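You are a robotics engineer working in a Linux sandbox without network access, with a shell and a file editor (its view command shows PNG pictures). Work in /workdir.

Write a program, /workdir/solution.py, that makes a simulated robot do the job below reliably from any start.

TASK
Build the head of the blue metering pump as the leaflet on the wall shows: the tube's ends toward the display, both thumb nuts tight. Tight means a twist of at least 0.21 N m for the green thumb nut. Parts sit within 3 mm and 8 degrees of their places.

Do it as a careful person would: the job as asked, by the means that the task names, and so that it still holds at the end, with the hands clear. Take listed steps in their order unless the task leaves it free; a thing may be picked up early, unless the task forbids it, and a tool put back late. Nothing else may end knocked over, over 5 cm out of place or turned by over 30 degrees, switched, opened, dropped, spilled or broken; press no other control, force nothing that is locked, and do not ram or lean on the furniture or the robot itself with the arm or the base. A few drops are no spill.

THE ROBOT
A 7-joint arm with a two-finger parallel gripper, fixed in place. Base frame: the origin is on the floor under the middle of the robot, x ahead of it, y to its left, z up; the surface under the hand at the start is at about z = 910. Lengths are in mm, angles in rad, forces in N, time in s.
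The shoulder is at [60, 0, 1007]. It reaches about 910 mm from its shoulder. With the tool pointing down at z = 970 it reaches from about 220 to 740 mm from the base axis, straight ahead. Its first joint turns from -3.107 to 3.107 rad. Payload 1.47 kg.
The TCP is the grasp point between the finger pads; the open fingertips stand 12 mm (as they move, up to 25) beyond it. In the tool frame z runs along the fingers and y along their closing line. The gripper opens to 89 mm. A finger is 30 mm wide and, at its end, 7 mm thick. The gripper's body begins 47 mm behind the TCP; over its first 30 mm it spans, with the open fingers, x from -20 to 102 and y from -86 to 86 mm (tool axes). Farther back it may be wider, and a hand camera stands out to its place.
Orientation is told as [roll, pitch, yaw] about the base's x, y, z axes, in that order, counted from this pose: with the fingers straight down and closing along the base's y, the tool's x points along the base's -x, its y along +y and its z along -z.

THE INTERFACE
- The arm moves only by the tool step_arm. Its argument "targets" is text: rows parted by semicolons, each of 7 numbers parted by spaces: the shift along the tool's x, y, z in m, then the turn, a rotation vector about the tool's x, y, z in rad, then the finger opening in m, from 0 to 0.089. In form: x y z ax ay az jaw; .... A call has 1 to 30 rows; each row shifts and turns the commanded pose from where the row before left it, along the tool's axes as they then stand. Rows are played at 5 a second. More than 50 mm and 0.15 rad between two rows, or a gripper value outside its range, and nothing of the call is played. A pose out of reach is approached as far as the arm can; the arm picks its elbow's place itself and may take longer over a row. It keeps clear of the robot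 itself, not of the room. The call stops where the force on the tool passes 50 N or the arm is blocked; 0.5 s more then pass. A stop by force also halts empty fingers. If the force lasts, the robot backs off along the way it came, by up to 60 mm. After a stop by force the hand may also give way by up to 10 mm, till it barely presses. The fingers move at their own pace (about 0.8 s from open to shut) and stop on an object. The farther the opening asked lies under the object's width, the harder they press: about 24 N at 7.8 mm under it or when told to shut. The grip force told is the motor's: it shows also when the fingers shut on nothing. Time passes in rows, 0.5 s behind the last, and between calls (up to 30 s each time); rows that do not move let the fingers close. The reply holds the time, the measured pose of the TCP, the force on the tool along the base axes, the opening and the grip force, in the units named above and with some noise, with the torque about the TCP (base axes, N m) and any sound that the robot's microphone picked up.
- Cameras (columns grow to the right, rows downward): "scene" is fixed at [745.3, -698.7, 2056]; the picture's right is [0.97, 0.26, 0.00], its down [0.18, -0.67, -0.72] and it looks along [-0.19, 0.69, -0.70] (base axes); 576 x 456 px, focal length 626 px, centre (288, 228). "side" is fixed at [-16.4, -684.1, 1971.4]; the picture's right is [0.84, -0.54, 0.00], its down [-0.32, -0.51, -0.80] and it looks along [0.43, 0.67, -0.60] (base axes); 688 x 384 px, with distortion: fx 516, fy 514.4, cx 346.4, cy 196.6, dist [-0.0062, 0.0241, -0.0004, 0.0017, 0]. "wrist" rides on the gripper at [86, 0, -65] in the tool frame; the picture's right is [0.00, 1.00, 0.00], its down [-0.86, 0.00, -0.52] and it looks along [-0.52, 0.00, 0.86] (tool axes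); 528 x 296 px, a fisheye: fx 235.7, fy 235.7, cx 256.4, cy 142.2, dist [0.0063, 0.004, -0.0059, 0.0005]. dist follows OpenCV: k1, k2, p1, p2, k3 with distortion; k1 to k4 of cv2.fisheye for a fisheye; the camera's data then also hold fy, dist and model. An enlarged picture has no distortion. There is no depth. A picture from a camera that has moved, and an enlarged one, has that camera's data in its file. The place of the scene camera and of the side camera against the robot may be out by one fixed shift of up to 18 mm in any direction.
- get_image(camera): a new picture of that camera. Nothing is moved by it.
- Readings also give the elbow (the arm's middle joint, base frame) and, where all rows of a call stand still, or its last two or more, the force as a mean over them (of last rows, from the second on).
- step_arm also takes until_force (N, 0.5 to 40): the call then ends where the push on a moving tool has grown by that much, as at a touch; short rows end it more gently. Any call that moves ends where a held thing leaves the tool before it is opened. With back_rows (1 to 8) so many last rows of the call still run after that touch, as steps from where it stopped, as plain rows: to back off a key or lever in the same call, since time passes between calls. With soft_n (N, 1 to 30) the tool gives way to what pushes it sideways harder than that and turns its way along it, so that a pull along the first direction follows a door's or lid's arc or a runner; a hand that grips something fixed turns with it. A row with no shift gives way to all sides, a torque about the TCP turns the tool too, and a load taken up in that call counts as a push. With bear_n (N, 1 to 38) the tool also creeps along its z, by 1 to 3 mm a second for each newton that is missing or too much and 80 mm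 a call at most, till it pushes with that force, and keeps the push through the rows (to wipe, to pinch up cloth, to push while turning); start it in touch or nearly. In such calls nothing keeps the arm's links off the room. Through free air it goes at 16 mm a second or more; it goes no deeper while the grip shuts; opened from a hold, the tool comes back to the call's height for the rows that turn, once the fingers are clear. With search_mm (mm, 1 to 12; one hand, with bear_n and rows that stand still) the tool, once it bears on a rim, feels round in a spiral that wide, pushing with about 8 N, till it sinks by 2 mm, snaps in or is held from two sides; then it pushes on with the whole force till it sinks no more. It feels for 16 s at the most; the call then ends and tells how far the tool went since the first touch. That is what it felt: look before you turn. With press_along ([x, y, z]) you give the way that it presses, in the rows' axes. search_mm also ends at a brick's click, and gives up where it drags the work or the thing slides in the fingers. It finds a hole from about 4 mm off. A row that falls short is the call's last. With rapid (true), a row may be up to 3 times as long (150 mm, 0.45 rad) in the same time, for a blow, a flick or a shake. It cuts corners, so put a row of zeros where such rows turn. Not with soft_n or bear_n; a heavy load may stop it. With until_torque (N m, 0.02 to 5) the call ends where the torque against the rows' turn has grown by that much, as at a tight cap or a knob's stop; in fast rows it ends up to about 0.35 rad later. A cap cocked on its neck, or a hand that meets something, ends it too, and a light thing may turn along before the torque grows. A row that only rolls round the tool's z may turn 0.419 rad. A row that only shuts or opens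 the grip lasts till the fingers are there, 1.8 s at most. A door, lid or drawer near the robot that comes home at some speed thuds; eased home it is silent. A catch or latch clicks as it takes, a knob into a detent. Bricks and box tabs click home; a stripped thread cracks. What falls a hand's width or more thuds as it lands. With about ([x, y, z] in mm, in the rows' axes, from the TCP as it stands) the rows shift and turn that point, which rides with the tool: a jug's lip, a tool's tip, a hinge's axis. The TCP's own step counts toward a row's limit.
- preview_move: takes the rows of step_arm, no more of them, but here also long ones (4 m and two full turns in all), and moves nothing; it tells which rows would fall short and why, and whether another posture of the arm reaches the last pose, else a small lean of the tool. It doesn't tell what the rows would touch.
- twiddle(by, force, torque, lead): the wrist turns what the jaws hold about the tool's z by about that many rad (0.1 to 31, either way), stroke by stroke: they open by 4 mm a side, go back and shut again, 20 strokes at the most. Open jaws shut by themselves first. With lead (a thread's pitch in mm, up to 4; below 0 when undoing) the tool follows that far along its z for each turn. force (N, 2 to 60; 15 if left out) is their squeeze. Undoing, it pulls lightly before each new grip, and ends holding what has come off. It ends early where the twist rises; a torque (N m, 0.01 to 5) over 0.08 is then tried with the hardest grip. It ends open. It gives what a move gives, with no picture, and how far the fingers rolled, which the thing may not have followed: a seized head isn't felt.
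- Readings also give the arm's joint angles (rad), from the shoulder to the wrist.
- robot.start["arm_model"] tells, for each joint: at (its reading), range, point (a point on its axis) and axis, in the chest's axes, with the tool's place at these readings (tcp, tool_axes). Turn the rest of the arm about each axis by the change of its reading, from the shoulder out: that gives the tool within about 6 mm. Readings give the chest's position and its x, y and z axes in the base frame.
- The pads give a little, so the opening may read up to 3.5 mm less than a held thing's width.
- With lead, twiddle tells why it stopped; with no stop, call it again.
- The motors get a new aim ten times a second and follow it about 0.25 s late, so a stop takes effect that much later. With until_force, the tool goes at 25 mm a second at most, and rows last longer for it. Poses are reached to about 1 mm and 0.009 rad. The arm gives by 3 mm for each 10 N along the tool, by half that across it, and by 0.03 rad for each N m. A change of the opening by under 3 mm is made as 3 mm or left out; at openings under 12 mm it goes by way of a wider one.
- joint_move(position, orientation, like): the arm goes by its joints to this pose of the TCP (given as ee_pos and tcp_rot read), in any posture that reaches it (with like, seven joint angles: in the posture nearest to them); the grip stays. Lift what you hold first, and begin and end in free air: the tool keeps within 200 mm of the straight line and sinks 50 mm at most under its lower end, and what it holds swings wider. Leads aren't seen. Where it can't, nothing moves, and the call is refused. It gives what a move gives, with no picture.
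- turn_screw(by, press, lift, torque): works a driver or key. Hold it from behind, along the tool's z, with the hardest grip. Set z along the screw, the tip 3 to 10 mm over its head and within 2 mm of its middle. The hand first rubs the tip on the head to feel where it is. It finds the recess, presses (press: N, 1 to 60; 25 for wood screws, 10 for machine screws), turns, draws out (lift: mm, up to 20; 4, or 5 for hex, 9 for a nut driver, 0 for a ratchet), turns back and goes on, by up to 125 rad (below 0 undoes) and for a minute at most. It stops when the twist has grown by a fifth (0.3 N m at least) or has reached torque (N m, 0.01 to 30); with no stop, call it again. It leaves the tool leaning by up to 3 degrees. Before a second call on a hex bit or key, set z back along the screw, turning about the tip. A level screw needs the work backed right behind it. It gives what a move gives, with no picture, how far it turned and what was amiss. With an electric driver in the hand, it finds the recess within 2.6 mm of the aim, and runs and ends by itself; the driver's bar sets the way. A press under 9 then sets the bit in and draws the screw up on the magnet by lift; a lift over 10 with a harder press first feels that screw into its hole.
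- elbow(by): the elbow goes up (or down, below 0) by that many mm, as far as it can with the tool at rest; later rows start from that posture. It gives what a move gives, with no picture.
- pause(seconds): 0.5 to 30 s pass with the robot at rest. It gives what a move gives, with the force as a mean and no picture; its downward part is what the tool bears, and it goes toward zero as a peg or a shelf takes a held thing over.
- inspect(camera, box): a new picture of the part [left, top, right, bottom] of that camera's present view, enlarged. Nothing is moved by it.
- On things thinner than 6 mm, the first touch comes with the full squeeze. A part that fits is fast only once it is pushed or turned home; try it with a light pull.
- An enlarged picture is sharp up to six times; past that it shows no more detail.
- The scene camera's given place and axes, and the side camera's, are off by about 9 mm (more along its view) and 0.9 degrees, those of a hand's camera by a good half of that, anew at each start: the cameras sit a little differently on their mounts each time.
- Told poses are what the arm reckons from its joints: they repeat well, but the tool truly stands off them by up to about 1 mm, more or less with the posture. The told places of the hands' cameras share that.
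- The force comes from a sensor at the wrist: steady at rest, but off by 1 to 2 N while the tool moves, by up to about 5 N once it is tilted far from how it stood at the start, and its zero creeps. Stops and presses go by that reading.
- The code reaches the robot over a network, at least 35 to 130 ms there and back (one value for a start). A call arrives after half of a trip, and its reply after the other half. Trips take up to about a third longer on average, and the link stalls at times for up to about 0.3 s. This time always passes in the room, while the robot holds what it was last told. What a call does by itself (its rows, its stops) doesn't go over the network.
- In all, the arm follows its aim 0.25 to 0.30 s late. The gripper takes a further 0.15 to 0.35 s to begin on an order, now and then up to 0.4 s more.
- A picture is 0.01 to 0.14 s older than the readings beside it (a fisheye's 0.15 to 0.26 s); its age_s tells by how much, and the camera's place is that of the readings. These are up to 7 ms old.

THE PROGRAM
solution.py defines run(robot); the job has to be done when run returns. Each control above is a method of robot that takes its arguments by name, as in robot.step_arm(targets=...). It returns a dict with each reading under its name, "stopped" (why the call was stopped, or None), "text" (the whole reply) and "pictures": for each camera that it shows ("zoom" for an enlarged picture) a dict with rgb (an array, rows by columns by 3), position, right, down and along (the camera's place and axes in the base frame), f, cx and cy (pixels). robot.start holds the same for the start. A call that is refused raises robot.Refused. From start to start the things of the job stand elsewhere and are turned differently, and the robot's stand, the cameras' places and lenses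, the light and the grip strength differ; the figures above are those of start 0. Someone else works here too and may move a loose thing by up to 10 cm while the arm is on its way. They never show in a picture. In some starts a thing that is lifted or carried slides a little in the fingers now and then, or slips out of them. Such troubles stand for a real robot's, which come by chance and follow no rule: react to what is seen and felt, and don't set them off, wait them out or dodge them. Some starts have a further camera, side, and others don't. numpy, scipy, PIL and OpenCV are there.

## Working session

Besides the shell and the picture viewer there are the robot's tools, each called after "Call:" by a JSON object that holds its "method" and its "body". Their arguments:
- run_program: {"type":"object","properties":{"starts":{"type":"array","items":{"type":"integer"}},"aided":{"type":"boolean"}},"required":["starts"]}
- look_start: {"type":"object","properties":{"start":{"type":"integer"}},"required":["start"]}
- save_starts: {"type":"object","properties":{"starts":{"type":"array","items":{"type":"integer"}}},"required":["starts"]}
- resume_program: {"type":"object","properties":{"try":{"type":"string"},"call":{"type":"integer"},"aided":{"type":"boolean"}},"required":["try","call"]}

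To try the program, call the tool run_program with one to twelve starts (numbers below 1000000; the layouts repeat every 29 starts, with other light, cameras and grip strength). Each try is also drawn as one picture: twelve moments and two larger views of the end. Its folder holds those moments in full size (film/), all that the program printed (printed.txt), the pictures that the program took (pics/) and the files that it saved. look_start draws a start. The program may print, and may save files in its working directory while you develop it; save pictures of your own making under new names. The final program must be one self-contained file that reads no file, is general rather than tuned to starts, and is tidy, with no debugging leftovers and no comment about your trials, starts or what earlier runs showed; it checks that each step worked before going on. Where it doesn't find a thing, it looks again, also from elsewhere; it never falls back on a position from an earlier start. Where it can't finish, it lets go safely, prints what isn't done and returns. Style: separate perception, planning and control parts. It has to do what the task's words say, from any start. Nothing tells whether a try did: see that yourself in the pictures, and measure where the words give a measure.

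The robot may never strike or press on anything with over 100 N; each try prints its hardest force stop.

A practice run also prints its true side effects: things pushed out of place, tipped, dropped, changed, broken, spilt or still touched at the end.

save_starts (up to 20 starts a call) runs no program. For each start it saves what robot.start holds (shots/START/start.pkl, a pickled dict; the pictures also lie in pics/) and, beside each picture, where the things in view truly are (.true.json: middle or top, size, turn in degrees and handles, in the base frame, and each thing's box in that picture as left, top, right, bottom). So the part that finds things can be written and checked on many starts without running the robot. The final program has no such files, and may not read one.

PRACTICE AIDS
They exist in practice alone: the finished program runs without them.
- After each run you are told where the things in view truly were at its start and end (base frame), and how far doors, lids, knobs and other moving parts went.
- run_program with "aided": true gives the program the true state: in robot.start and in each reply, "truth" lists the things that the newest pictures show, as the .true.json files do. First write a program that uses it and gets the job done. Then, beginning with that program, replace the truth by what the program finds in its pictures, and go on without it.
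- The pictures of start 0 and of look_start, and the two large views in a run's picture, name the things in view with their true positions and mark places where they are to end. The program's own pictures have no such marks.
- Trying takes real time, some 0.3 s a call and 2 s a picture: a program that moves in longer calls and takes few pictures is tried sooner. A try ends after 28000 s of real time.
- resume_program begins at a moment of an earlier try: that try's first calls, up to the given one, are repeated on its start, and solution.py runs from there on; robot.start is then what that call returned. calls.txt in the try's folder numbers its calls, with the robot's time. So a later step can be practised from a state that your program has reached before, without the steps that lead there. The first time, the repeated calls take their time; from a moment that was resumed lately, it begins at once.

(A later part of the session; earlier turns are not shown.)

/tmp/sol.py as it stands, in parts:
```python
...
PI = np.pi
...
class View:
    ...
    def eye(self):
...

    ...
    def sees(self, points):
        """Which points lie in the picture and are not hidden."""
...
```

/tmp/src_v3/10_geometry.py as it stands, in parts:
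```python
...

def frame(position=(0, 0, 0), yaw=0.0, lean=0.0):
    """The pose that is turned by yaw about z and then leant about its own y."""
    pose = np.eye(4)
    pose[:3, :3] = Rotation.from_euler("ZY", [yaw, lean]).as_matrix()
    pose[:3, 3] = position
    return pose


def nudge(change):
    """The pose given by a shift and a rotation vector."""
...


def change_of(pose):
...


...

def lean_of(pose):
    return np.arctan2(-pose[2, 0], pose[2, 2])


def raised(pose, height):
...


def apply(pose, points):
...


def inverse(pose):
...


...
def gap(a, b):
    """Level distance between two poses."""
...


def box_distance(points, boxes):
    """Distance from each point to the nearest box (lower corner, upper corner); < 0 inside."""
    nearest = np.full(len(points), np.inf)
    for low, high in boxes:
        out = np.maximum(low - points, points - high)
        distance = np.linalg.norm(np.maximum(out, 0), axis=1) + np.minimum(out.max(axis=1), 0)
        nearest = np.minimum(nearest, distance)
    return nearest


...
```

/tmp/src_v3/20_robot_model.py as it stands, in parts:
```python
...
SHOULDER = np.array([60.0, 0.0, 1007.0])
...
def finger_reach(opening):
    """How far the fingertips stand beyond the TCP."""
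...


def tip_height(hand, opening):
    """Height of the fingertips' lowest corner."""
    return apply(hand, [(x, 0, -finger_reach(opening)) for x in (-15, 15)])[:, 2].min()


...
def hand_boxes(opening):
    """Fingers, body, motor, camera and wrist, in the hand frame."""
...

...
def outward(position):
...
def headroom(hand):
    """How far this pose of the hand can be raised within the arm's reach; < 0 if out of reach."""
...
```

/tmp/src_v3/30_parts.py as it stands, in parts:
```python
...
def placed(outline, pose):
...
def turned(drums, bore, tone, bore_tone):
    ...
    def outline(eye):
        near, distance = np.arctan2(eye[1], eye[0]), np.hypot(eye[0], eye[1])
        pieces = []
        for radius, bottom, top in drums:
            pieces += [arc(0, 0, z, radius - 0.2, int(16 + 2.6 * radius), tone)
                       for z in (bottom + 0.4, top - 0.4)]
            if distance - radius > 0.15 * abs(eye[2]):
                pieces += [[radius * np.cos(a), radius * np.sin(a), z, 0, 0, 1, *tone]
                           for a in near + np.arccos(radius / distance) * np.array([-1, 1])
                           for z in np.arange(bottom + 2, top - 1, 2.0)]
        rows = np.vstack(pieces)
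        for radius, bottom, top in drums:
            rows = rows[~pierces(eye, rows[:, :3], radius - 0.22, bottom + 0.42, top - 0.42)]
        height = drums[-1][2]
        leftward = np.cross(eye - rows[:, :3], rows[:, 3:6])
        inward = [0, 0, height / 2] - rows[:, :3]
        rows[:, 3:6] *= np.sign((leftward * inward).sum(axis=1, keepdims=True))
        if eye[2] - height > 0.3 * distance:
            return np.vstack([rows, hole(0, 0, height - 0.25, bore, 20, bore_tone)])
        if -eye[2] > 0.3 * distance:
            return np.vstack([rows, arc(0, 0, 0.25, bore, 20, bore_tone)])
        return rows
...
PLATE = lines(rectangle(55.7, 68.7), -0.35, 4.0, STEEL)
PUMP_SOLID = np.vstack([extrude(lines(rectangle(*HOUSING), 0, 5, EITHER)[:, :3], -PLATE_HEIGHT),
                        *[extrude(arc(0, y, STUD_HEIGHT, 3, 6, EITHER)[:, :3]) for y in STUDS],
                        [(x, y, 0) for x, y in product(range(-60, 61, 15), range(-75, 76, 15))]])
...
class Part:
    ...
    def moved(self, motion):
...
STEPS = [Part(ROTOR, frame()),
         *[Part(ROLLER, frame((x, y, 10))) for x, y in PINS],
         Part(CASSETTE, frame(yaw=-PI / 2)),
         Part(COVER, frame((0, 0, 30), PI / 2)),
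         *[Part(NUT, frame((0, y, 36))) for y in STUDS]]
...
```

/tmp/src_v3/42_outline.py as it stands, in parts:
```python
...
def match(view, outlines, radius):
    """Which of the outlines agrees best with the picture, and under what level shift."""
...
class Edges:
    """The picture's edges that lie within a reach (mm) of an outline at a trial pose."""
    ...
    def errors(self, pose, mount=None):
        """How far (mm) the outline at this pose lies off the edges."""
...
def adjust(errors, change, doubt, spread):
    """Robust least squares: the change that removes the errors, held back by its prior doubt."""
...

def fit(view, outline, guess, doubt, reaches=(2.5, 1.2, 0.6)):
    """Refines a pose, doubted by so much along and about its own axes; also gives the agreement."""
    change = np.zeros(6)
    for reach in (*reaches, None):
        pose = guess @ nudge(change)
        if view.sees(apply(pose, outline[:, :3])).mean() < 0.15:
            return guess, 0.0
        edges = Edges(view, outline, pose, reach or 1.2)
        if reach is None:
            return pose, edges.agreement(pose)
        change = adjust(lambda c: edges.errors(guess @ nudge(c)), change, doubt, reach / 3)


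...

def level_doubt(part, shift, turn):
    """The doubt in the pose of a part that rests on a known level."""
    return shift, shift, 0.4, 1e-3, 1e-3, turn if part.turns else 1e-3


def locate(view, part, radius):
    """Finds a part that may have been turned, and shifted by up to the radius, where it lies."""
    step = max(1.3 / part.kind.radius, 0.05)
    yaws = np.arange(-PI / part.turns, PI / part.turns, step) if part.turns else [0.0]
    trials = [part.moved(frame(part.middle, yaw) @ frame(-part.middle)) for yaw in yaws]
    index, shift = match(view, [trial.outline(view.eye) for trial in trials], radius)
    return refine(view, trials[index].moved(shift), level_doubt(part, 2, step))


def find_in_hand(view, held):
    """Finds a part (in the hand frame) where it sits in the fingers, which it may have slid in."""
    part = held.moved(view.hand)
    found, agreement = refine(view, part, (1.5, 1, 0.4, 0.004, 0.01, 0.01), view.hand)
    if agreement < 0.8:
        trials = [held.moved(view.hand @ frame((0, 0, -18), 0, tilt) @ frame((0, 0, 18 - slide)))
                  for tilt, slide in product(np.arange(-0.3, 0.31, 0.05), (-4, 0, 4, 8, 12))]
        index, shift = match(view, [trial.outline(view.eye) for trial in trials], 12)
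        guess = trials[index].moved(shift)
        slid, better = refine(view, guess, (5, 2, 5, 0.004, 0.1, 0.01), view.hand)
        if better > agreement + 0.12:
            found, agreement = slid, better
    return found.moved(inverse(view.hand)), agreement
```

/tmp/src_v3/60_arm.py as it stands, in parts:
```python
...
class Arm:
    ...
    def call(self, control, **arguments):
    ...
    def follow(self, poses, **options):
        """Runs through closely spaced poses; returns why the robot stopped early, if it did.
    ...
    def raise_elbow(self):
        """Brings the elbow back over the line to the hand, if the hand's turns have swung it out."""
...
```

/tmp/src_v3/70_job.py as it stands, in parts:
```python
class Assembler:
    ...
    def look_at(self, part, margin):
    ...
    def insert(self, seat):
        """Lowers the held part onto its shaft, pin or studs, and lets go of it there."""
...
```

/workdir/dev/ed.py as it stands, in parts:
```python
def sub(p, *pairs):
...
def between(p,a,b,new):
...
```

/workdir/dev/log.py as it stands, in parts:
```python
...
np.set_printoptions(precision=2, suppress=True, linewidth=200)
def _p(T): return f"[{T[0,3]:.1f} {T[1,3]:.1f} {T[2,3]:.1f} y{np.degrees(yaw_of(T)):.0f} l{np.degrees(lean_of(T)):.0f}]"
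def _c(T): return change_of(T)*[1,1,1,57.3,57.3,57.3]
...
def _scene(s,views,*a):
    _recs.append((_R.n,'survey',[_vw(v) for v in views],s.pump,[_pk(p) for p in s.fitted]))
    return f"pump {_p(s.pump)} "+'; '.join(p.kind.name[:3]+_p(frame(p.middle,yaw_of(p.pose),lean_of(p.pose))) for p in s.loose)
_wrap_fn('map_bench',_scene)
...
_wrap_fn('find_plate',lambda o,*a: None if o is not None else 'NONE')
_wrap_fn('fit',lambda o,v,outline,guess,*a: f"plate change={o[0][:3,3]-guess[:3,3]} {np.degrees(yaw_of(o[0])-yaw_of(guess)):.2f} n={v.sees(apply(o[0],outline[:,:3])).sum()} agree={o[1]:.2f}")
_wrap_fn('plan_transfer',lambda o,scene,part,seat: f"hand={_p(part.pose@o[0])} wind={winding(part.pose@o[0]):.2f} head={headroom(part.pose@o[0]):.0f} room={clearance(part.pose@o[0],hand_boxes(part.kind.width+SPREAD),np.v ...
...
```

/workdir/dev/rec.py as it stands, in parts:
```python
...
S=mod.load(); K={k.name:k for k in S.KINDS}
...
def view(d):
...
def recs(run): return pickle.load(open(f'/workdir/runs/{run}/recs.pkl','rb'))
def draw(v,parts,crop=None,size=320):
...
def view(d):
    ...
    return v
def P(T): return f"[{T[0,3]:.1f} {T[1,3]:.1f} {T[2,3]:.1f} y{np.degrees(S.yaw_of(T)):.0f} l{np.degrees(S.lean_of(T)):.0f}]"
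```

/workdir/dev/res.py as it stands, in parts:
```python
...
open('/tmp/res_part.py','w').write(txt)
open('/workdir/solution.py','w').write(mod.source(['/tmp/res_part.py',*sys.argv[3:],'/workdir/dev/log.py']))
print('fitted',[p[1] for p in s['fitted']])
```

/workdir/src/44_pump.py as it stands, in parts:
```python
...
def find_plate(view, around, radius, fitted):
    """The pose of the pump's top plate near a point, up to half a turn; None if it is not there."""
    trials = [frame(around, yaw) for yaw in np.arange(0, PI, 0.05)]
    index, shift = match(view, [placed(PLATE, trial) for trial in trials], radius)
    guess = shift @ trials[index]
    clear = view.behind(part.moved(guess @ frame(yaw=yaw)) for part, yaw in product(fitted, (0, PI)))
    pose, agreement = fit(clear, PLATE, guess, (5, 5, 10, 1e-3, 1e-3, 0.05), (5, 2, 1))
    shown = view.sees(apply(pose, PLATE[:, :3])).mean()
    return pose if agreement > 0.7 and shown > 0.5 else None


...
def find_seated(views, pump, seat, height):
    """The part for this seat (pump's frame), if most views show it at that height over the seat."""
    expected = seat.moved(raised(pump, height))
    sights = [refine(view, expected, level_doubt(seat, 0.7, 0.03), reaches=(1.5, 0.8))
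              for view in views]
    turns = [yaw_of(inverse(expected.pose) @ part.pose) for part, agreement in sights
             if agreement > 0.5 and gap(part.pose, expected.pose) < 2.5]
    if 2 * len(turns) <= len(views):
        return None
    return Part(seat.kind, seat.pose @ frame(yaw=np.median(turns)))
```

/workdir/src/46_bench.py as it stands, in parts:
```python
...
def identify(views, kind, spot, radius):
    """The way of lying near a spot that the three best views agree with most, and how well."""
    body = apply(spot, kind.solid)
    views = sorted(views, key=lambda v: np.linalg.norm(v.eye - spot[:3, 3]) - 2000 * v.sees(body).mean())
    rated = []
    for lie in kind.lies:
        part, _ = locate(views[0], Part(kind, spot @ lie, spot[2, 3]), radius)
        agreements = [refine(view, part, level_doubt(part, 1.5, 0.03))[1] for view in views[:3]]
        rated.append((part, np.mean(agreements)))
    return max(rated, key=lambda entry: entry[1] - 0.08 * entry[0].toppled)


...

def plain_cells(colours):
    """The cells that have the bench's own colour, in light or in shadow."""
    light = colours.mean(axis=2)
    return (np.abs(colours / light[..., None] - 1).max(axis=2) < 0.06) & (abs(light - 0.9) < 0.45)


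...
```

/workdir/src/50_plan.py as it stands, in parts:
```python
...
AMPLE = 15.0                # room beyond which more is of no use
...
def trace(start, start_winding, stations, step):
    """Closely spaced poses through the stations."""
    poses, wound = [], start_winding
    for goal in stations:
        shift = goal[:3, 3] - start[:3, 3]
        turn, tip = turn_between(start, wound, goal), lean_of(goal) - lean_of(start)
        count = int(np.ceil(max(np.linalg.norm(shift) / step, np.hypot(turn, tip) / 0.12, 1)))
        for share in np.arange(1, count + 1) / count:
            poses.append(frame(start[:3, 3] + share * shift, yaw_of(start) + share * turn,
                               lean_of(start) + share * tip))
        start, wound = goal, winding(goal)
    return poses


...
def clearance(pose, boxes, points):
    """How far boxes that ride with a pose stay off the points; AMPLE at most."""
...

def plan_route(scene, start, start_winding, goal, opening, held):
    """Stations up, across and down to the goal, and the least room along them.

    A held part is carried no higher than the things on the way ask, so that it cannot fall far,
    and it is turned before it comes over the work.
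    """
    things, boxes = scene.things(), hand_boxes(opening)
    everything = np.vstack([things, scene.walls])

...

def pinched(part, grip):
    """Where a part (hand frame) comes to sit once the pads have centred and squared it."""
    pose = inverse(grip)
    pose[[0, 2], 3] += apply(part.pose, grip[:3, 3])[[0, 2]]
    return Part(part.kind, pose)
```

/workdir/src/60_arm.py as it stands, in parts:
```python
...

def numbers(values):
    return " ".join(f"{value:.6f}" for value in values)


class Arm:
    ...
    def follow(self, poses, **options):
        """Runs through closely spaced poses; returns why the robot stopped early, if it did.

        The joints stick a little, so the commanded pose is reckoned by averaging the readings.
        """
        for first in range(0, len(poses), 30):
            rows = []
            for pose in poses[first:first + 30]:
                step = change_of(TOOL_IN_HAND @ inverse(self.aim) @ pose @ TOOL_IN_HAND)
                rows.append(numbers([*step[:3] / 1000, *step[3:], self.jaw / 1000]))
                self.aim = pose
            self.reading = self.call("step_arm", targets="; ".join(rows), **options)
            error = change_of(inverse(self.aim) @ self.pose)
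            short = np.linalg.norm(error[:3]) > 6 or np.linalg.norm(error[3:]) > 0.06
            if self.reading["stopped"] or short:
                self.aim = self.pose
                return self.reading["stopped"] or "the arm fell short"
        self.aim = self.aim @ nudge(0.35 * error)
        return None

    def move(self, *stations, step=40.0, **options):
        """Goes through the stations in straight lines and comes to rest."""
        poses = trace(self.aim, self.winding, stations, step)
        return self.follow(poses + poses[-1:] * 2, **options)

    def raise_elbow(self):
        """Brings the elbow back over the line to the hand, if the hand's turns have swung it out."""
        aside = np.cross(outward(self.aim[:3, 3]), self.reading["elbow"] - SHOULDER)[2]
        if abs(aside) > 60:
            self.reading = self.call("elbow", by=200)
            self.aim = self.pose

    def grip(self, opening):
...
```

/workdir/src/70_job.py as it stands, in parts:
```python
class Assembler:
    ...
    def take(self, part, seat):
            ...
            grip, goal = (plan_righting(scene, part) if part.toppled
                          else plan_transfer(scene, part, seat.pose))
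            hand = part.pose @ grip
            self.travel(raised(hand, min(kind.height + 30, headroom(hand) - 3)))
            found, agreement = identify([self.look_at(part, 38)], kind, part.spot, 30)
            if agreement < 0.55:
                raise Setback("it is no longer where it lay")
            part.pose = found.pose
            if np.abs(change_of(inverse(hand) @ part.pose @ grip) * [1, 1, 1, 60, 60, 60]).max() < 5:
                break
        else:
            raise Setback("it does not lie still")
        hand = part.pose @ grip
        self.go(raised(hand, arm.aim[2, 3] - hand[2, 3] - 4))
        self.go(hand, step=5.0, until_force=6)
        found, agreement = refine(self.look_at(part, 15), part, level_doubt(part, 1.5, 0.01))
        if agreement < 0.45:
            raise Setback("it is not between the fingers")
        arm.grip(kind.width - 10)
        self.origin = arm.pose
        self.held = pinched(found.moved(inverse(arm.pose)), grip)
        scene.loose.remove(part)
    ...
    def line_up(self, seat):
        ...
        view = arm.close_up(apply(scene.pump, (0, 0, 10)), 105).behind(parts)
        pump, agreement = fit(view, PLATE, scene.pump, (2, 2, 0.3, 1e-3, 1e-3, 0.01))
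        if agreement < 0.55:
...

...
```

```bash
cd /workdir/dev && cat > /tmp/p.py <<'EOF'
import sys; sys.path.insert(0,'/workdir/dev')
from ed import *
sub('10_geometry.py',
('''def frame(position=(0, 0, 0), yaw=0.0, lean=0.0):
    """The pose that is turned by yaw about z and then leant about its own y."""
    pose = np.eye(4)
    pose[:3, :3] = Rotation.from_euler("ZY", [yaw, lean]).as_matrix()''','''def frame(position=(0, 0, 0), yaw=0.0, lean=0.0, roll=0.0):
    """The pose that is turned by yaw about z, rolled about its own x and leant about its own y."""
    pose = np.eye(4)
    pose[:3, :3] = Rotation.from_euler("ZXY", [yaw, roll, lean]).as_matrix()'''),
('''def lean_of(pose):
    return np.arctan2(-pose[2, 0], pose[2, 2])
''','''def slant_of(pose):
    """Its lean and its roll."""
    return np.array([np.arctan2(-pose[2, 0], pose[2, 2]), np.arcsin(np.clip(pose[2, 1], -1, 1))])
'''))
sub('20_robot_model.py',
("    return apply(hand, [(x, 0, -finger_reach(opening)) for x in (-15, 15)])[:, 2].min()",
 "    corners = list(product((-15, 15), (-opening / 2 - 7, opening / 2 + 7), [-finger_reach(opening)]))\n    return apply(hand, corners)[:, 2].min()"))
sub('50_plan.py',
('''lean_of(goal) - lean_of(start)
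        count = int(np.ceil(max(np.linalg.norm(shift) / step, np.hypot(turn, tip) / 0.12, 1)))''','''slant_of(goal) - slant_of(start)
        sweep = np.hypot(turn, tip[1]) + abs(tip[0] * start[2, 1])
        count = int(np.ceil(max(np.linalg.norm(shift) / step, np.hypot(sweep, tip[0]) / 0.12, 1)))'''),
("                               lean_of(start) + share * tip))","                               *slant_of(start) + share * tip))"))
sub('50_plan.py',("        sweep = np.hypot(turn, tip[1]) + abs(tip[0] * start[2, 1])\n",""),("np.hypot(sweep, tip[0]) / 0.12","np.linalg.norm([turn, *tip]) / 0.12"))
between('50_plan.py','def plan_route','def pinched','''def approaches(scene, start, goal):
    """Stations from which a held part, already turned, may cover the last stretch to its goal.

    Onto the pump it comes from the front or the back, which is the short way and between the studs.
    """
    ways = [((start - goal)[:3, 3] * min(120 / (gap(start, goal) + 1e-6), 1), 25)]
    if gap(goal, scene.pump) < 80 < gap(start, scene.pump):
        ways += [(side * 120 * scene.pump[:3, 0], 0) for side in (-1, 1)]
    return [([frame(way) @ goal, goal], penalty) for way, penalty in ways]


def plan_route(scene, start, start_winding, goal, opening, held):
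    """Stations up, across and down to the goal, and the least room along them.

    A held part is carried no higher than the things on the way ask, so that it cannot fall far.
    """
    things, boxes = scene.things(), hand_boxes(opening)
    everything = np.vstack([things, scene.walls])

    def room(hand):
        free = clearance(hand, boxes, everything)
        return min(free, clearance(hand @ held.pose, held.kind.boxes, things)) if held else free

    def lowest_free(hand):
        top = min(hand[2, 3] + headroom(hand) - 5, scene.bench + 290)
        enough = max(room(goal) - 1, 6) if held and gap(hand, goal) < 80 else AMPLE
        best = (-np.inf, None)
        for height in np.arange(min(floor, top), top + 1, 10):
            free = room(raised(hand, height - hand[2, 3]))
            if free > best[0] + 1:
                best = (free, height)
            if free >= enough:
                break
        return best[1]

    def arched(stations, inward):
        path = [start, *trace(start, start_winding, stations, 20)]
        bulge = inward * np.sin(np.linspace(0, PI, len(path)))
        path = [frame(-by * outward(hand[:3, 3])) @ hand for by, hand in zip(bulge, path)]
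        needed = ndimage.maximum_filter1d([lowest_free(hand) for hand in path], 3)
        needed[[0, -1]] = np.maximum(needed[[0, -1]], (start[2, 3], goal[2, 3]))
        heights = np.minimum(np.maximum.accumulate(needed),
                             np.maximum.accumulate(needed[::-1])[::-1])
        return [raised(hand, min(height - hand[2, 3], headroom(hand) - 3))
                for hand, height in zip(path, heights)]

    floor = goal[2, 3] - (goal[2, 3] - scene.bench - (68 if held else 165)) // 10 * 10
    routes = []
    for inward in (0, 60, 120, 180):
        for stations, penalty in approaches(scene, start, goal) if held else [([goal], 0)]:
            path = arched(stations, inward)
            free = min(room(hand) for hand in path)
            lack = max(min(room(path[0]), room(path[-1]), 12) - 2 - free, 0)
            cost = 30 * lack + penalty + max(hand[2, 3] for hand in path) + len(path)
            routes.append((cost, lack, [*path, goal], free))
        _, lack, route, free = min(routes, key=lambda entry: entry[0])
        if not lack:
            break
    return route, free


''')
sub('60_arm.py',
('''def numbers(values):''','''FELL_SHORT = "the arm fell short"


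def numbers(values):'''),
('''or "the arm fell short"\n''','''or FELL_SHORT\n'''),
('''        return self.follow(poses + poses[-1:] * 2, **options)
''','''        stop = self.follow(poses + poses[-1:] * 2, **options)
        if stop is FELL_SHORT and self.raise_elbow():
            reached = np.argmin([distance(self.aim, pose) for pose in poses])
            poses = trace(self.aim, self.winding, poses[reached:], step)
            stop = self.follow(poses + poses[-1:] * 2, **options)
        return stop
'''),
('''        """Brings the elbow back over the line to the hand, if the hand's turns have swung it out."""
        aside = np.cross(outward(self.aim[:3, 3]), self.reading["elbow"] - SHOULDER)[2]
        if abs(aside) > 60:
            self.reading = self.call("elbow", by=200)
            self.aim = self.pose
''','''        """Brings the elbow back up if the hand's turns have swung it out; tells whether they had."""
        swung = abs(np.cross(outward(self.aim[:3, 3]), self.reading["elbow"] - SHOULDER)[2]) > 60
        if swung:
            self.reading = self.call("elbow", by=200)
            self.aim = self.pose
        return swung
'''))
sub('10_geometry.py',('''def box_distance(''','''def distance(a, b):
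    """How far apart two poses are, with a turn counted by the way it makes 60 mm off its axis."""
    return np.linalg.norm(change_of(inverse(a) @ b) * (1, 1, 1, 60, 60, 60))


def box_distance('''),
('''        distance = np.linalg.norm(np.maximum(out, 0), axis=1) + np.minimum(out.max(axis=1), 0)
        nearest = np.minimum(nearest, distance)''','''        away = np.linalg.norm(np.maximum(out, 0), axis=1) + np.minimum(out.max(axis=1), 0)
        nearest = np.minimum(nearest, away)'''))
sub('30_parts.py',("near, distance = np.arctan2","near, away = np.arctan2"),("if distance - radius >","if away - radius >"),("(radius / distance)","(radius / away)"),("height > 0.3 * distance","height > 0.3 * away"),("-eye[2] > 0.3 * distance","-eye[2] > 0.3 * away"))
sub('70_job.py',("            if np.abs(change_of(inverse(hand) @ part.pose @ grip) * [1, 1, 1, 60, 60, 60]).max() < 5:","            if distance(hand, part.pose @ grip) < 6:"))
# several views in one fit
between('42_outline.py','def fit(','def level_doubt','''def fit(views, outline, guess, doubt, reaches=(2.5, 1.2, 0.6)):
    """Refines a pose, doubted by so much along and about its own axes; also gives the agreement."""
    change = np.zeros(6)
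    for reach in (*reaches, None):
        pose = guess @ nudge(change)
        edges = [Edges(view, outline, pose, reach or 1.2) for view in views
                 if view.sees(apply(pose, outline[:, :3])).mean() > 0.15]
        if not edges:
            return guess, 0.0
        if reach is None:
            return pose, np.mean([each.agreement(pose) for each in edges])
        change = adjust(lambda c: np.concatenate([each.errors(guess @ nudge(c)) for each in edges]),
                        change, doubt, reach / 3)


def refine(views, part, doubt, axes=None, reaches=(2.5, 1.2, 0.6)):
    """Fits a part whose pose is doubted in the given axes (else level ones through its middle)."""
    axes = frame(part.middle) if axes is None else axes
    outline = placed(part.outline(views[0].eye), inverse(axes))
    pose, agreement = fit(views, outline, axes, doubt, reaches)
    return part.moved(pose @ inverse(axes)), agreement


''')
sub('42_outline.py',("return refine(view, trials","return refine([view], trials"),("agreement = refine(view, part","agreement = refine([view], part"),("better = refine(view, guess","better = refine([view], guess"))
sub('44_pump.py',("fit(clear, PLATE","fit([clear], PLATE"),("[refine(view, expected","[refine([view], expected"))
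sub('46_bench.py',("[refine(view, part,","[refine([view], part,"))
sub('70_job.py',("refine(self.look_at(part, 15), part","refine([self.look_at(part, 15)], part"),("fit(view, PLATE","fit([view], PLATE"))
sub('46_bench.py',('''def plain_cells''','''def find_askew(views, pump, seat):
    """A large part for this seat that has dropped onto the pump and lies at any slant, or None."""
    kind = seat.kind
    views = sorted(views, key=lambda view: -view.sees(apply(pump, PUMP_SOLID)).mean())[:7]
    above = min(views, key=lambda view: gap(view.pose, pump))
    middle, step = apply(pump, seat.middle), max(2.2 / kind.radius, 0.05)
    sights = []
    for lean, roll in product((-0.4, -0.2, 0, 0.2, 0.4), repeat=2):
        trials = [seat.moved(frame(middle + (0, 0, rise), 0, lean, roll) @ frame(yaw=yaw)
                             @ frame(-middle) @ pump)
                  for rise, yaw in product(range(0, kind.entry_rise, 12), np.arange(-0.8, 0.8, step))]
        index, shift = match(above, [trial.outline(above.eye) for trial in trials], 65)
        sights.append(refine(views, trials[index].moved(shift), (6, 6, 12, 0.2, 0.2, 0.06),
                             reaches=(8, 5, 3, 2, 1)))
    return sights


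def plain_cells'''))
sub('46_bench.py',("range(0, kind.entry_rise, 12)","np.arange(0, kind.entry - seat.pose[2, 3] + 1, 12)"))
EOF
python3 /tmp/p.py
python3 - <<'EOF'
for f in ('log.py','rec.py'):
    s=open(f).read()
    s=s.replace('np.degrees(lean_of(T))','np.degrees(slant_of(T)[0])').replace('np.degrees(S.lean_of(T))','np.degrees(S.slant_of(T)[0])').replace('lean_of(p.pose)','*slant_of(p.pose)').replace('n={v.sees(','n={v[0].sees(')
    open(f,'w').write(s)
EOF
cat > t24.py <<'EOF'
from rec import *
ims=[]
for k in (2,4,7,11,8):
    R=recs(f'033_start{k}'); r=[r for r in R if r[1]=='fallen'][0]
    views=[view(d) for d in r[2]]; seat=S.STEPS[len(r[4])]; t=time.time()
    out=sorted(S.find_askew(views,r[3],seat),key=lambda e:-e[1]); p=out[0][0]
    print(k,seat.kind.name,f'{time.time()-t:.0f}s',p.middle,np.degrees(S.slant_of(p.pose)),np.array([a for _,a in out[:9]]))
    ims+=[draw(views[i],[p],size=240) for i in (0,5)]
cv2.imwrite('m.png',np.vstack([np.hstack(ims[i::2]) for i in range(2)]))
EOF
python3 t24.py
```

```text
2 rotor 42s [198.8  545.67 991.24] [0.11 0.26] [0.8  0.8  0.8  0.8  0.57 0.54 0.5  0.48 0.45]
4 cassette 25s [ 465.63  219.81 1003.93] [2.39 2.67] [0.9 0.9 0.9 0.9 0.9 0.9 0.9 0.9 0.9]
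7 cassette 26s [ 533.41  288.54 1020.78] [ 11.27 -28.31] [0.27 0.25 0.15 0.15 0.14 0.13 0.13 0.12 0.12]
11 cover 21s [ 526.85  232.49 1024.44] [-10.2   11.21] [0.82 0.82 0.64 0.54 0.47 0.34 0.34 0.33 0.33]
8 cassette 26s [523.09 201.57 994.22] [ 4.33 -7.17] [0.18 0.18 0.16 0.14 0.12 0.12 0.11 0.1  0.1 ]
```

View /workdir/dev/m.png

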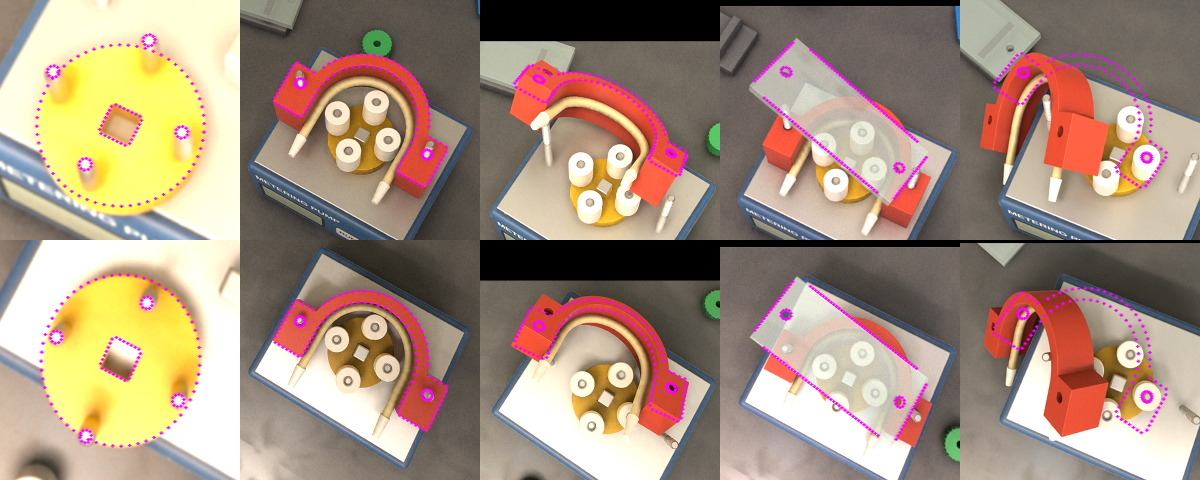

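```bash
cd /workdir && wc -l src/*.py && cat src/00_head.py src/10_geometry.py src/20_robot_model.py src/30_parts.py
```

```text
   23 src/00_head.py
   88 src/10_geometry.py
   82 src/20_robot_model.py
  235 src/30_parts.py
   99 src/40_view.py
  139 src/42_outline.py
   83 src/44_pump.py
  198 src/46_bench.py
  237 src/50_plan.py
  120 src/60_arm.py
  252 src/70_job.py
 1556 total
"""Builds the head of the metering pump: rotor, four rollers, cassette, cover, two thumb nuts.

Lengths are in mm, angles in rad. Poses are 4 x 4 matrices in the base frame. The hand frame is
the tool frame turned over: z runs up the wrist, y along the closing line, the camera sits at -x.
"""
import re
from copy import copy
from dataclasses import dataclass
from itertools import product

import cv2
import numpy as np
from scipy import ndimage
from scipy.spatial.transform import Rotation

PI = np.pi
PATIENCE = 9                # setbacks in a row after which a step is given up


class Setback(Exception):
    """A step did not work; looking again and repeating it may help."""


# ==================================================================================================
# Geometry
# ==================================================================================================

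def frame(position=(0, 0, 0), yaw=0.0, lean=0.0, roll=0.0):
    """The pose that is turned by yaw about z, rolled about its own x and leant about its own y."""
    pose = np.eye(4)
    pose[:3, :3] = Rotation.from_euler("ZXY", [yaw, roll, lean]).as_matrix()
    pose[:3, 3] = position
    return pose


def nudge(change):
    """The pose given by a shift and a rotation vector."""
    pose = frame(change[:3])
    pose[:3, :3] = Rotation.from_rotvec(change[3:6]).as_matrix()
    return pose


def change_of(pose):
    return np.r_[pose[:3, 3], Rotation.from_matrix(pose[:3, :3]).as_rotvec()]


def yaw_of(pose):
    return np.arctan2(-pose[0, 1], pose[1, 1])


def slant_of(pose):
    """Its lean and its roll."""
    return np.array([np.arctan2(-pose[2, 0], pose[2, 2]), np.arcsin(np.clip(pose[2, 1], -1, 1))])


def raised(pose, height):
    return frame((0, 0, height)) @ pose


def apply(pose, points):
    return np.asarray(points) @ pose[:3, :3].T + pose[:3, 3]


def inverse(pose):
    return np.linalg.inv(pose)


def wrap(angle, period=2 * PI):
    return (angle + period / 2) % period - period / 2


def gap(a, b):
    """Level distance between two poses."""
    return np.linalg.norm(a[:2, 3] - b[:2, 3])


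def distance(a, b):
    """How far apart two poses are, with a turn counted by the way it makes 60 mm off its axis."""
    return np.linalg.norm(change_of(inverse(a) @ b) * (1, 1, 1, 60, 60, 60))


def box_distance(points, boxes):
    """Distance from each point to the nearest box (lower corner, upper corner); < 0 inside."""
    nearest = np.full(len(points), np.inf)
    for low, high in boxes:
        out = np.maximum(low - points, points - high)
        away = np.linalg.norm(np.maximum(out, 0), axis=1) + np.minimum(out.max(axis=1), 0)
        nearest = np.minimum(nearest, away)
    return nearest


def screened(eye, points, boxes):
    """Which points are hidden from the eye by one of the boxes."""
    hidden = np.zeros(len(points), bool)
    sight = points - eye + 1e-9
    for low, high in boxes:
        a, b = (low - eye) / sight, (high - eye) / sight
        enter, leave = np.minimum(a, b).max(axis=1), np.maximum(a, b).min(axis=1)
        hidden |= (enter < leave) & (enter < 1) & (leave > 0)
    return hidden


def pierces(eye, points, radius, bottom, top):
    """Which lines of sight through the points pass through a drum about the z axis."""
    sight = points - eye + 1e-9
    ends = (np.array([bottom, top]) - eye[2]) / sight[:, 2:]
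    nearest = -(sight[:, :2] @ eye[:2]) / (sight[:, :2] ** 2).sum(axis=1)
    nearest = np.clip(nearest, ends.min(axis=1), ends.max(axis=1))
    return np.linalg.norm(eye[:2] + nearest[:, None] * sight[:, :2], axis=1) < radius


# ==================================================================================================
# The robot's build
# ==================================================================================================

TOOL_IN_HAND = np.diag([-1.0, 1.0, -1.0, 1.0])
SHOULDER = np.array([60.0, 0.0, 1007.0])
UPPER_ARM, FOREARM, FOREARM_KINK = 297.7, 351.2, 0.22
ARM_SPAN = 642.0            # shoulder to wrist centre, with the elbow not quite straight
WRIST_LENGTH, WRIST_OFFSET = 246.8, 76.0
FULL_OPENING = 89.0
CAMERA = (-86.0, 0.0, 65.0)
LEANS = np.linspace(-0.55, 0.75, 14)    # within these the hand's body stays off the bench
SKIM = 1.5                  # how closely the fingertips may come to a surface


def finger_reach(opening):
    """How far the fingertips stand beyond the TCP."""
    return np.interp(opening, [19, 28, 40, 56, 70, 89], [25.3, 25.2, 24.3, 22, 19, 12.5])


def tip_height(hand, opening):
    """Height of the fingertips' lowest corner."""
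    corners = list(product((-15, 15), (-opening / 2 - 7, opening / 2 + 7), [-finger_reach(opening)]))
    return apply(hand, corners)[:, 2].min()


def finger_boxes(opening):
    half, tip = opening / 2, -finger_reach(opening)
    boxes = []
    for depth, outer, low, high in ((16, half + 8, tip, tip + 11),
                                    (16, half + 16, tip + 11, tip + 42),
                                    (18, half + 37, tip + 42, tip + 62),
                                    (18, 57 + 0.36 * opening, tip + 62, 75)):
        boxes += [[(-depth, half, low), (depth, outer, high)],
                  [(-depth, -outer, low), (depth, -half, high)]]
    return np.array(boxes)


def hand_boxes(opening):
    """Fingers, body, motor, camera and wrist, in the hand frame."""
    return np.concatenate([finger_boxes(opening), [[(-38, -52, 44), (38, 52, 150)],
                                                   [(30, -18, 75), (58, 18, 128)],
                                                   [(-112, -16, 47), (-38, 16, 130)],
                                                   [(-50, -50, 150), (50, 50, 290)]]])


def azimuth(position):
    return np.arctan2(position[1] - SHOULDER[1], position[0] - SHOULDER[0])


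def outward(position):
    return np.array([np.cos(azimuth(position)), np.sin(azimuth(position)), 0.0])


def stretch(hand):
    """The way from the shoulder to the wrist's centre."""
    up, out = hand[:3, 2], outward(hand[:3, 3])
    across = out - up * (out @ up)
    across /= np.linalg.norm(across)
    return hand[:3, 3] + WRIST_LENGTH * up - WRIST_OFFSET * across - SHOULDER


def headroom(hand):
    """How far this pose of the hand can be raised within the arm's reach; < 0 if out of reach."""
    x, y, z = stretch(hand)
    return np.sqrt(max(ARM_SPAN ** 2 - x ** 2 - y ** 2, 0.0)) - z


def wrist_bend(hand):
    """The sine of the angle by which the hand points down from the forearm, with the elbow up."""
    way = stretch(hand)
    span = np.clip(np.linalg.norm(way), 100, ARM_SPAN)
    corner = np.arccos((span ** 2 + FOREARM ** 2 - UPPER_ARM ** 2) / (2 * span * FOREARM))
    dip = corner + FOREARM_KINK - np.arctan2(way[2], np.hypot(way[0], way[1]))
    return frame(yaw=np.arctan2(way[1], way[0]), lean=dip)[:3, 2] @ hand[:3, 2]


def winding(hand):
    """The hand's yaw against the arm's plane; the last joint is in mid range where this is 0."""
    return wrap(yaw_of(hand) - azimuth(hand[:3, 3]) - PI)


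# ==================================================================================================
# The pump and its parts
# ==================================================================================================
# A part's frame is at the middle of its underside. The pump's frame is at the middle of its top
# plate, with the display toward -x. An outline is an array of rows (point, tangent, tone): the
# tone, a weighting of red, green and blue, is higher to the left of the tangent, seen from above.

EITHER, LIGHT = (0, 0, 0), (0.33, 0.33, 0.33)
RED, GREEN, BLUE = (1, -0.5, -0.3), (-0.55, 1, -0.45), (0, 0, 1)
YELLOW, STEEL = (1, 0, -1), (1, 0, -0.4)


def arc(x, y, z, radius, count, tone, start=0.0, end=2 * PI):
    angles = start + (end - start) * (np.arange(count) + 0.5) / count
    way = np.sign(end - start)
    return np.array([[x + radius * np.cos(a), y + radius * np.sin(a), z,
                      -way * np.sin(a), way * np.cos(a), 0, *tone] for a in angles])


def hole(x, y, z, radius, count, tone):
    return arc(x, y, z, radius, count, tone, 2 * PI, 0.0)


def lines(corners, z, spacing, tone):
    rows = []
    for a, b in zip(np.array(corners, float), np.array(corners[1:], float)):
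        length = np.linalg.norm(b - a)
        for share in np.linspace(0.1, 0.9, max(int(length / spacing), 2)):
            rows.append([*(a + share * (b - a)), z, *(b - a) / length, 0, *tone])
    return np.array(rows)


def rectangle(x, y):
    return [(-x, -y), (x, -y), (x, y), (-x, y), (-x, -y)]


def placed(outline, pose):
    tangents = outline[:, 3:6] @ pose[:3, :3].T
    return np.hstack([apply(pose, outline[:, :3]), tangents, outline[:, 6:]])


def flat(*pieces):
    """The outline of a part that is known by its top face, the same for every eye."""
    outline = np.vstack(pieces)
    return lambda eye: outline


def turned(drums, bore, tone, bore_tone):
    """The outline of a bored stack of drums (radius, bottom, top), for an eye in its frame."""
    def outline(eye):
        near, away = np.arctan2(eye[1], eye[0]), np.hypot(eye[0], eye[1])
        pieces = []
        for radius, bottom, top in drums:
            pieces += [arc(0, 0, z, radius - 0.2, int(16 + 2.6 * radius), tone)
                       for z in (bottom + 0.4, top - 0.4)]
            if away - radius > 0.15 * abs(eye[2]):
                pieces += [[radius * np.cos(a), radius * np.sin(a), z, 0, 0, 1, *tone]
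                           for a in near + np.arccos(radius / away) * np.array([-1, 1])
                           for z in np.arange(bottom + 2, top - 1, 2.0)]
        rows = np.vstack(pieces)
        for radius, bottom, top in drums:
            rows = rows[~pierces(eye, rows[:, :3], radius - 0.22, bottom + 0.42, top - 0.42)]
        height = drums[-1][2]
        leftward = np.cross(eye - rows[:, :3], rows[:, 3:6])
        inward = [0, 0, height / 2] - rows[:, :3]
        rows[:, 3:6] *= np.sign((leftward * inward).sum(axis=1, keepdims=True))
        if eye[2] - height > 0.3 * away:
            return np.vstack([rows, hole(0, 0, height - 0.25, bore, 20, bore_tone)])
        if -eye[2] > 0.3 * away:
            return np.vstack([rows, arc(0, 0, 0.25, bore, 20, bore_tone)])
        return rows
    return outline


def rested(drums, tilt):
    """The pose of a stack of drums that rests at this tilt with its middle over the origin."""
    lowest = min(z * np.cos(tilt) - radius * abs(np.sin(tilt))
                 for radius, *ends in drums for z in ends)
    return frame((-drums[-1][2] / 2 * np.sin(tilt), 0, -lowest), 0, tilt)


def extrude(tops, floor=0.0):
    """Points that fill the columns from the given points down to the floor."""
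    tops = np.reshape(tops, (-1, 3))
    drops = np.arange(0, tops[:, 2].max(initial=floor) - floor + 8, 8)
    points = np.vstack([tops - (0, 0, drop) for drop in drops])
    return np.maximum(points[points[:, 2] > floor - 6], (-np.inf, -np.inf, floor))


def grip_on(x, y, yaw, lean, width, tip):
    """The hand with its pads round (x, y) and the lowest corner of its fingertips at height tip."""
    tips = frame((x, y, tip + 15 * abs(np.sin(lean))), yaw, lean)
    return tips @ frame((0, 0, finger_reach(width)))


def grips_round(width, tip, leans):
    """Grips across a round part from every side, with penalties for leaning and for going aside."""
    return [(frame(yaw=yaw) @ grip_on(aside, 0, 0, lean, width, max(tip - 8 * lean, SKIM)),
             25 * lean + 0.7 * abs(aside))
            for yaw, lean, aside in product(np.arange(24) * PI / 12, leans, (0, -8, 8))]


@dataclass(eq=False)
class Kind:
    name: str
    outline: callable       # gives it for an eye in the part's frame
    size: tuple             # of its footprint, long side first
    shows: callable         # tells from (light, red, green, blue) of the bench map where it may lie
    width: float            # between the pads
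    grips: list             # (hand pose in the part's frame, penalty)
    turns: int              # how many turns about z leave it the same; 0 if it is round
    entry: float            # height over the plate of the shaft, pin or studs that take it
    floor: float            # height over the plate of what lies under the fingers at its seat
    lies: tuple = (np.eye(4),)      # the poses in which it may lie over a spot of the bench
    drums: tuple = ()       # of a small round part, which may topple
    thread: float = 0.0     # how far over its seat it comes to bear on a thread
    extras: tuple = ()      # points of its body beyond the outline
    boxes: tuple = ()       # that hold its body, where one box round it would be too coarse

    def __post_init__(self):
        top = self.outline(np.array([0, 0, 1e3]))[:, :3]
        self.height = np.ceil(top[:, 2].max())
        self.radius = np.linalg.norm(top[:, :2], axis=1).max()
        self.solid = extrude(np.vstack([top, *self.extras]))
        self.boxes = np.array(self.boxes or [(self.solid.min(axis=0) * (1, 1, 0), top.max(axis=0))])


BENCH_HEIGHT = 910.0        # roughly; the pump's plate tells it exactly
PLATE_HEIGHT = 68.0         # over the bench
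HOUSING = (62.5, 75.0)
HOUSING_BOX = np.array([[(-61, -73.5, -PLATE_HEIGHT), (61, 73.5, -3)]])
STUDS, STUD_HEIGHT = (-53.0, 53.0), 54.0
PINS = [(22 * np.cos(k * PI / 2), 22 * np.sin(k * PI / 2)) for k in range(4)]
PLATE = lines(rectangle(55.7, 68.7), -0.35, 4.0, STEEL)
PUMP_SOLID = np.vstack([extrude(lines(rectangle(*HOUSING), 0, 5, EITHER)[:, :3], -PLATE_HEIGHT),
                        *[extrude(arc(0, y, STUD_HEIGHT, 3, 6, EITHER)[:, :3]) for y in STUDS],
                        [(x, y, 0) for x, y in product(range(-60, 61, 15), range(-75, 76, 15))]])
BLOCK = [(39.5, 0), (39.5, -22), (64, -22), (64, 12), (47, 12)]
ROLLER_DRUMS, NUT_DRUMS = [(9.55, 0, 18)], [(8, 0, 6), (14.25, 6, 16)]

ROTOR = Kind(
    "rotor", flat(arc(0, 0, 10, 27, 60, YELLOW), lines(rectangle(5.4, 5.4)[::-1], 10, 1.5, YELLOW),
                  *[arc(x, y, 28, 1.85, 10, BLUE) for x, y in PINS]),
    (54, 54), lambda light, red, green, blue: (green > 0.98) & (blue < 0.75) & (red > 1.15),
    width=54, grips=grips_round(54, SKIM, (0, 0.12)), turns=4, entry=16, floor=0)
ROLLER = Kind(
    "roller", turned(ROLLER_DRUMS, 3.35, EITHER, LIGHT),
    (19, 19), lambda light, red, green, blue: (light > 1.55) & (abs(red - blue) < 0.25),
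    width=19, grips=grips_round(19, 8, (0, 0.15, 0.3)), turns=0, entry=28, floor=28,
    lies=[rested(ROLLER_DRUMS, tilt) for tilt in (0, PI / 2)], drums=ROLLER_DRUMS)
CASSETTE = Kind(
    "cassette", flat(arc(0, 0, 30, 48, 24, RED, 0.35, PI - 0.35),
                     arc(0, 0, 30, 39.5, 24, RED, PI, 0),
                     lines(BLOCK, 30, 3.5, RED),
                     lines([(-x, y) for x, y in BLOCK[::-1]], 30, 3.5, RED),
                     *[hole(x, 0, 30, 3.6, 14, RED) for x in STUDS]),
    (128, 70), lambda light, red, green, blue: (red > 1.25) & (green < 0.93),
    width=34, turns=1, entry=STUD_HEIGHT, floor=0,
    grips=[(grip_on(62.5 * side, -5, (facing > 0) * PI, -lean * side * facing, 34, 12 - 10 * lean),
            25 * lean + 8 * (facing != side))
           for side, facing, lean in product((-1, 1), (-1, 1), (0, 0.15, 0.3))],
    extras=[(x, y, 24) for x, y in product((-36, 36), (-30, -38, -46))],
    boxes=[((-64, -22, 0), (-32, 12, 30)), ((32, -22, 0), (64, 12, 30)),
           ((-47, 12, 0), (47, 30, 30)), ((-37, 30, 0), (37, 48, 30)),
           ((-40, -46, 14), (-32, -22, 24)), ((32, -46, 14), (40, -22, 24))])
COVER = Kind(
    "cover", flat(lines(rectangle(64, 28), 6, 3.0, EITHER),
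                  *[hole(x, 0, 6, 3.6, 10, EITHER) for x in STUDS]),
    (128, 56), lambda light, red, green, blue: (light > 1.3) & (red < 0.985) & (blue < 1.15),
    width=56, turns=2, entry=STUD_HEIGHT, floor=30, lies=(frame((0, 0, 18)), frame()),
    grips=[(grip_on(x, 0, yaw, lean, 56, tip - 15 * abs(lean)),
            25 * abs(lean) + 0.25 * abs(x) + 2 * (tip + 3))
           for x, yaw, lean, tip in product((-24, -12, 0, 12, 24), (0, PI),
                                            (-0.3, -0.15, 0, 0.15, 0.3, 0.45), (-3, SKIM))])
NUT = Kind(
    "thumb nut", turned(NUT_DRUMS, 3.35, GREEN, GREEN),
    (28, 14), lambda light, red, green, blue: (green > 1.17) & (red < 0.9),
    width=28, grips=grips_round(28, 4, (0, 0.15, 0.3, 0.45)), turns=0, entry=STUD_HEIGHT, floor=36,
    lies=[rested(NUT_DRUMS, tilt) for tilt in (0, PI / 4, PI / 2, PI)], drums=NUT_DRUMS, thread=6.5)
KINDS = (ROTOR, ROLLER, CASSETTE, COVER, NUT)


@dataclass(eq=False)
class Part:
    kind: Kind
    pose: np.ndarray
    level: float = 0.0      # for a loose part: the height of the bench or face that it lies on

    @property
    def middle(self):
        return apply(self.pose, (0, 0, self.kind.height / 2))

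    @property
    def tilt(self):
        return np.arccos(np.clip(self.pose[2, 2], -1, 1))

    @property
    def toppled(self):
        return self.tilt > 0.1

    @property
    def turns(self):
        """How many turns about the vertical leave it the same as it lies; 0 if all do."""
        if np.sin(self.tilt) < 0.3:
            return self.kind.turns
        return 2 if len(self.kind.drums) == 1 else 1

    @property
    def spot(self):
        """The pose on its level over which it lies."""
        x, y, _ = self.middle if self.kind.drums else self.pose[:3, 3]
        return frame((x, y, self.level), yaw_of(self.pose))

    @property
    def solid(self):
        return apply(self.pose, self.kind.solid)

    def moved(self, motion):
        return Part(self.kind, motion @ self.pose, self.level)

    def outline(self, eye):
        return placed(self.kind.outline(apply(inverse(self.pose), eye)), self.pose)


# The leaflet's steps, each with its seat: a roller's in the rotor's frame, the rest in the pump's.
# The cassette's arc goes to the back, which brings the tube's ends toward the display.
STEPS = [Part(ROTOR, frame()),
         *[Part(ROLLER, frame((x, y, 10))) for x, y in PINS],
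         Part(CASSETTE, frame(yaw=-PI / 2)),
         Part(COVER, frame((0, 0, 30), PI / 2)),
         *[Part(NUT, frame((0, y, 36))) for y in STUDS]]
THREAD_PITCH = 1.0
TIGHT, TIGHTENING = 0.21, 0.3       # N m: the least that counts, and what is aimed for
```

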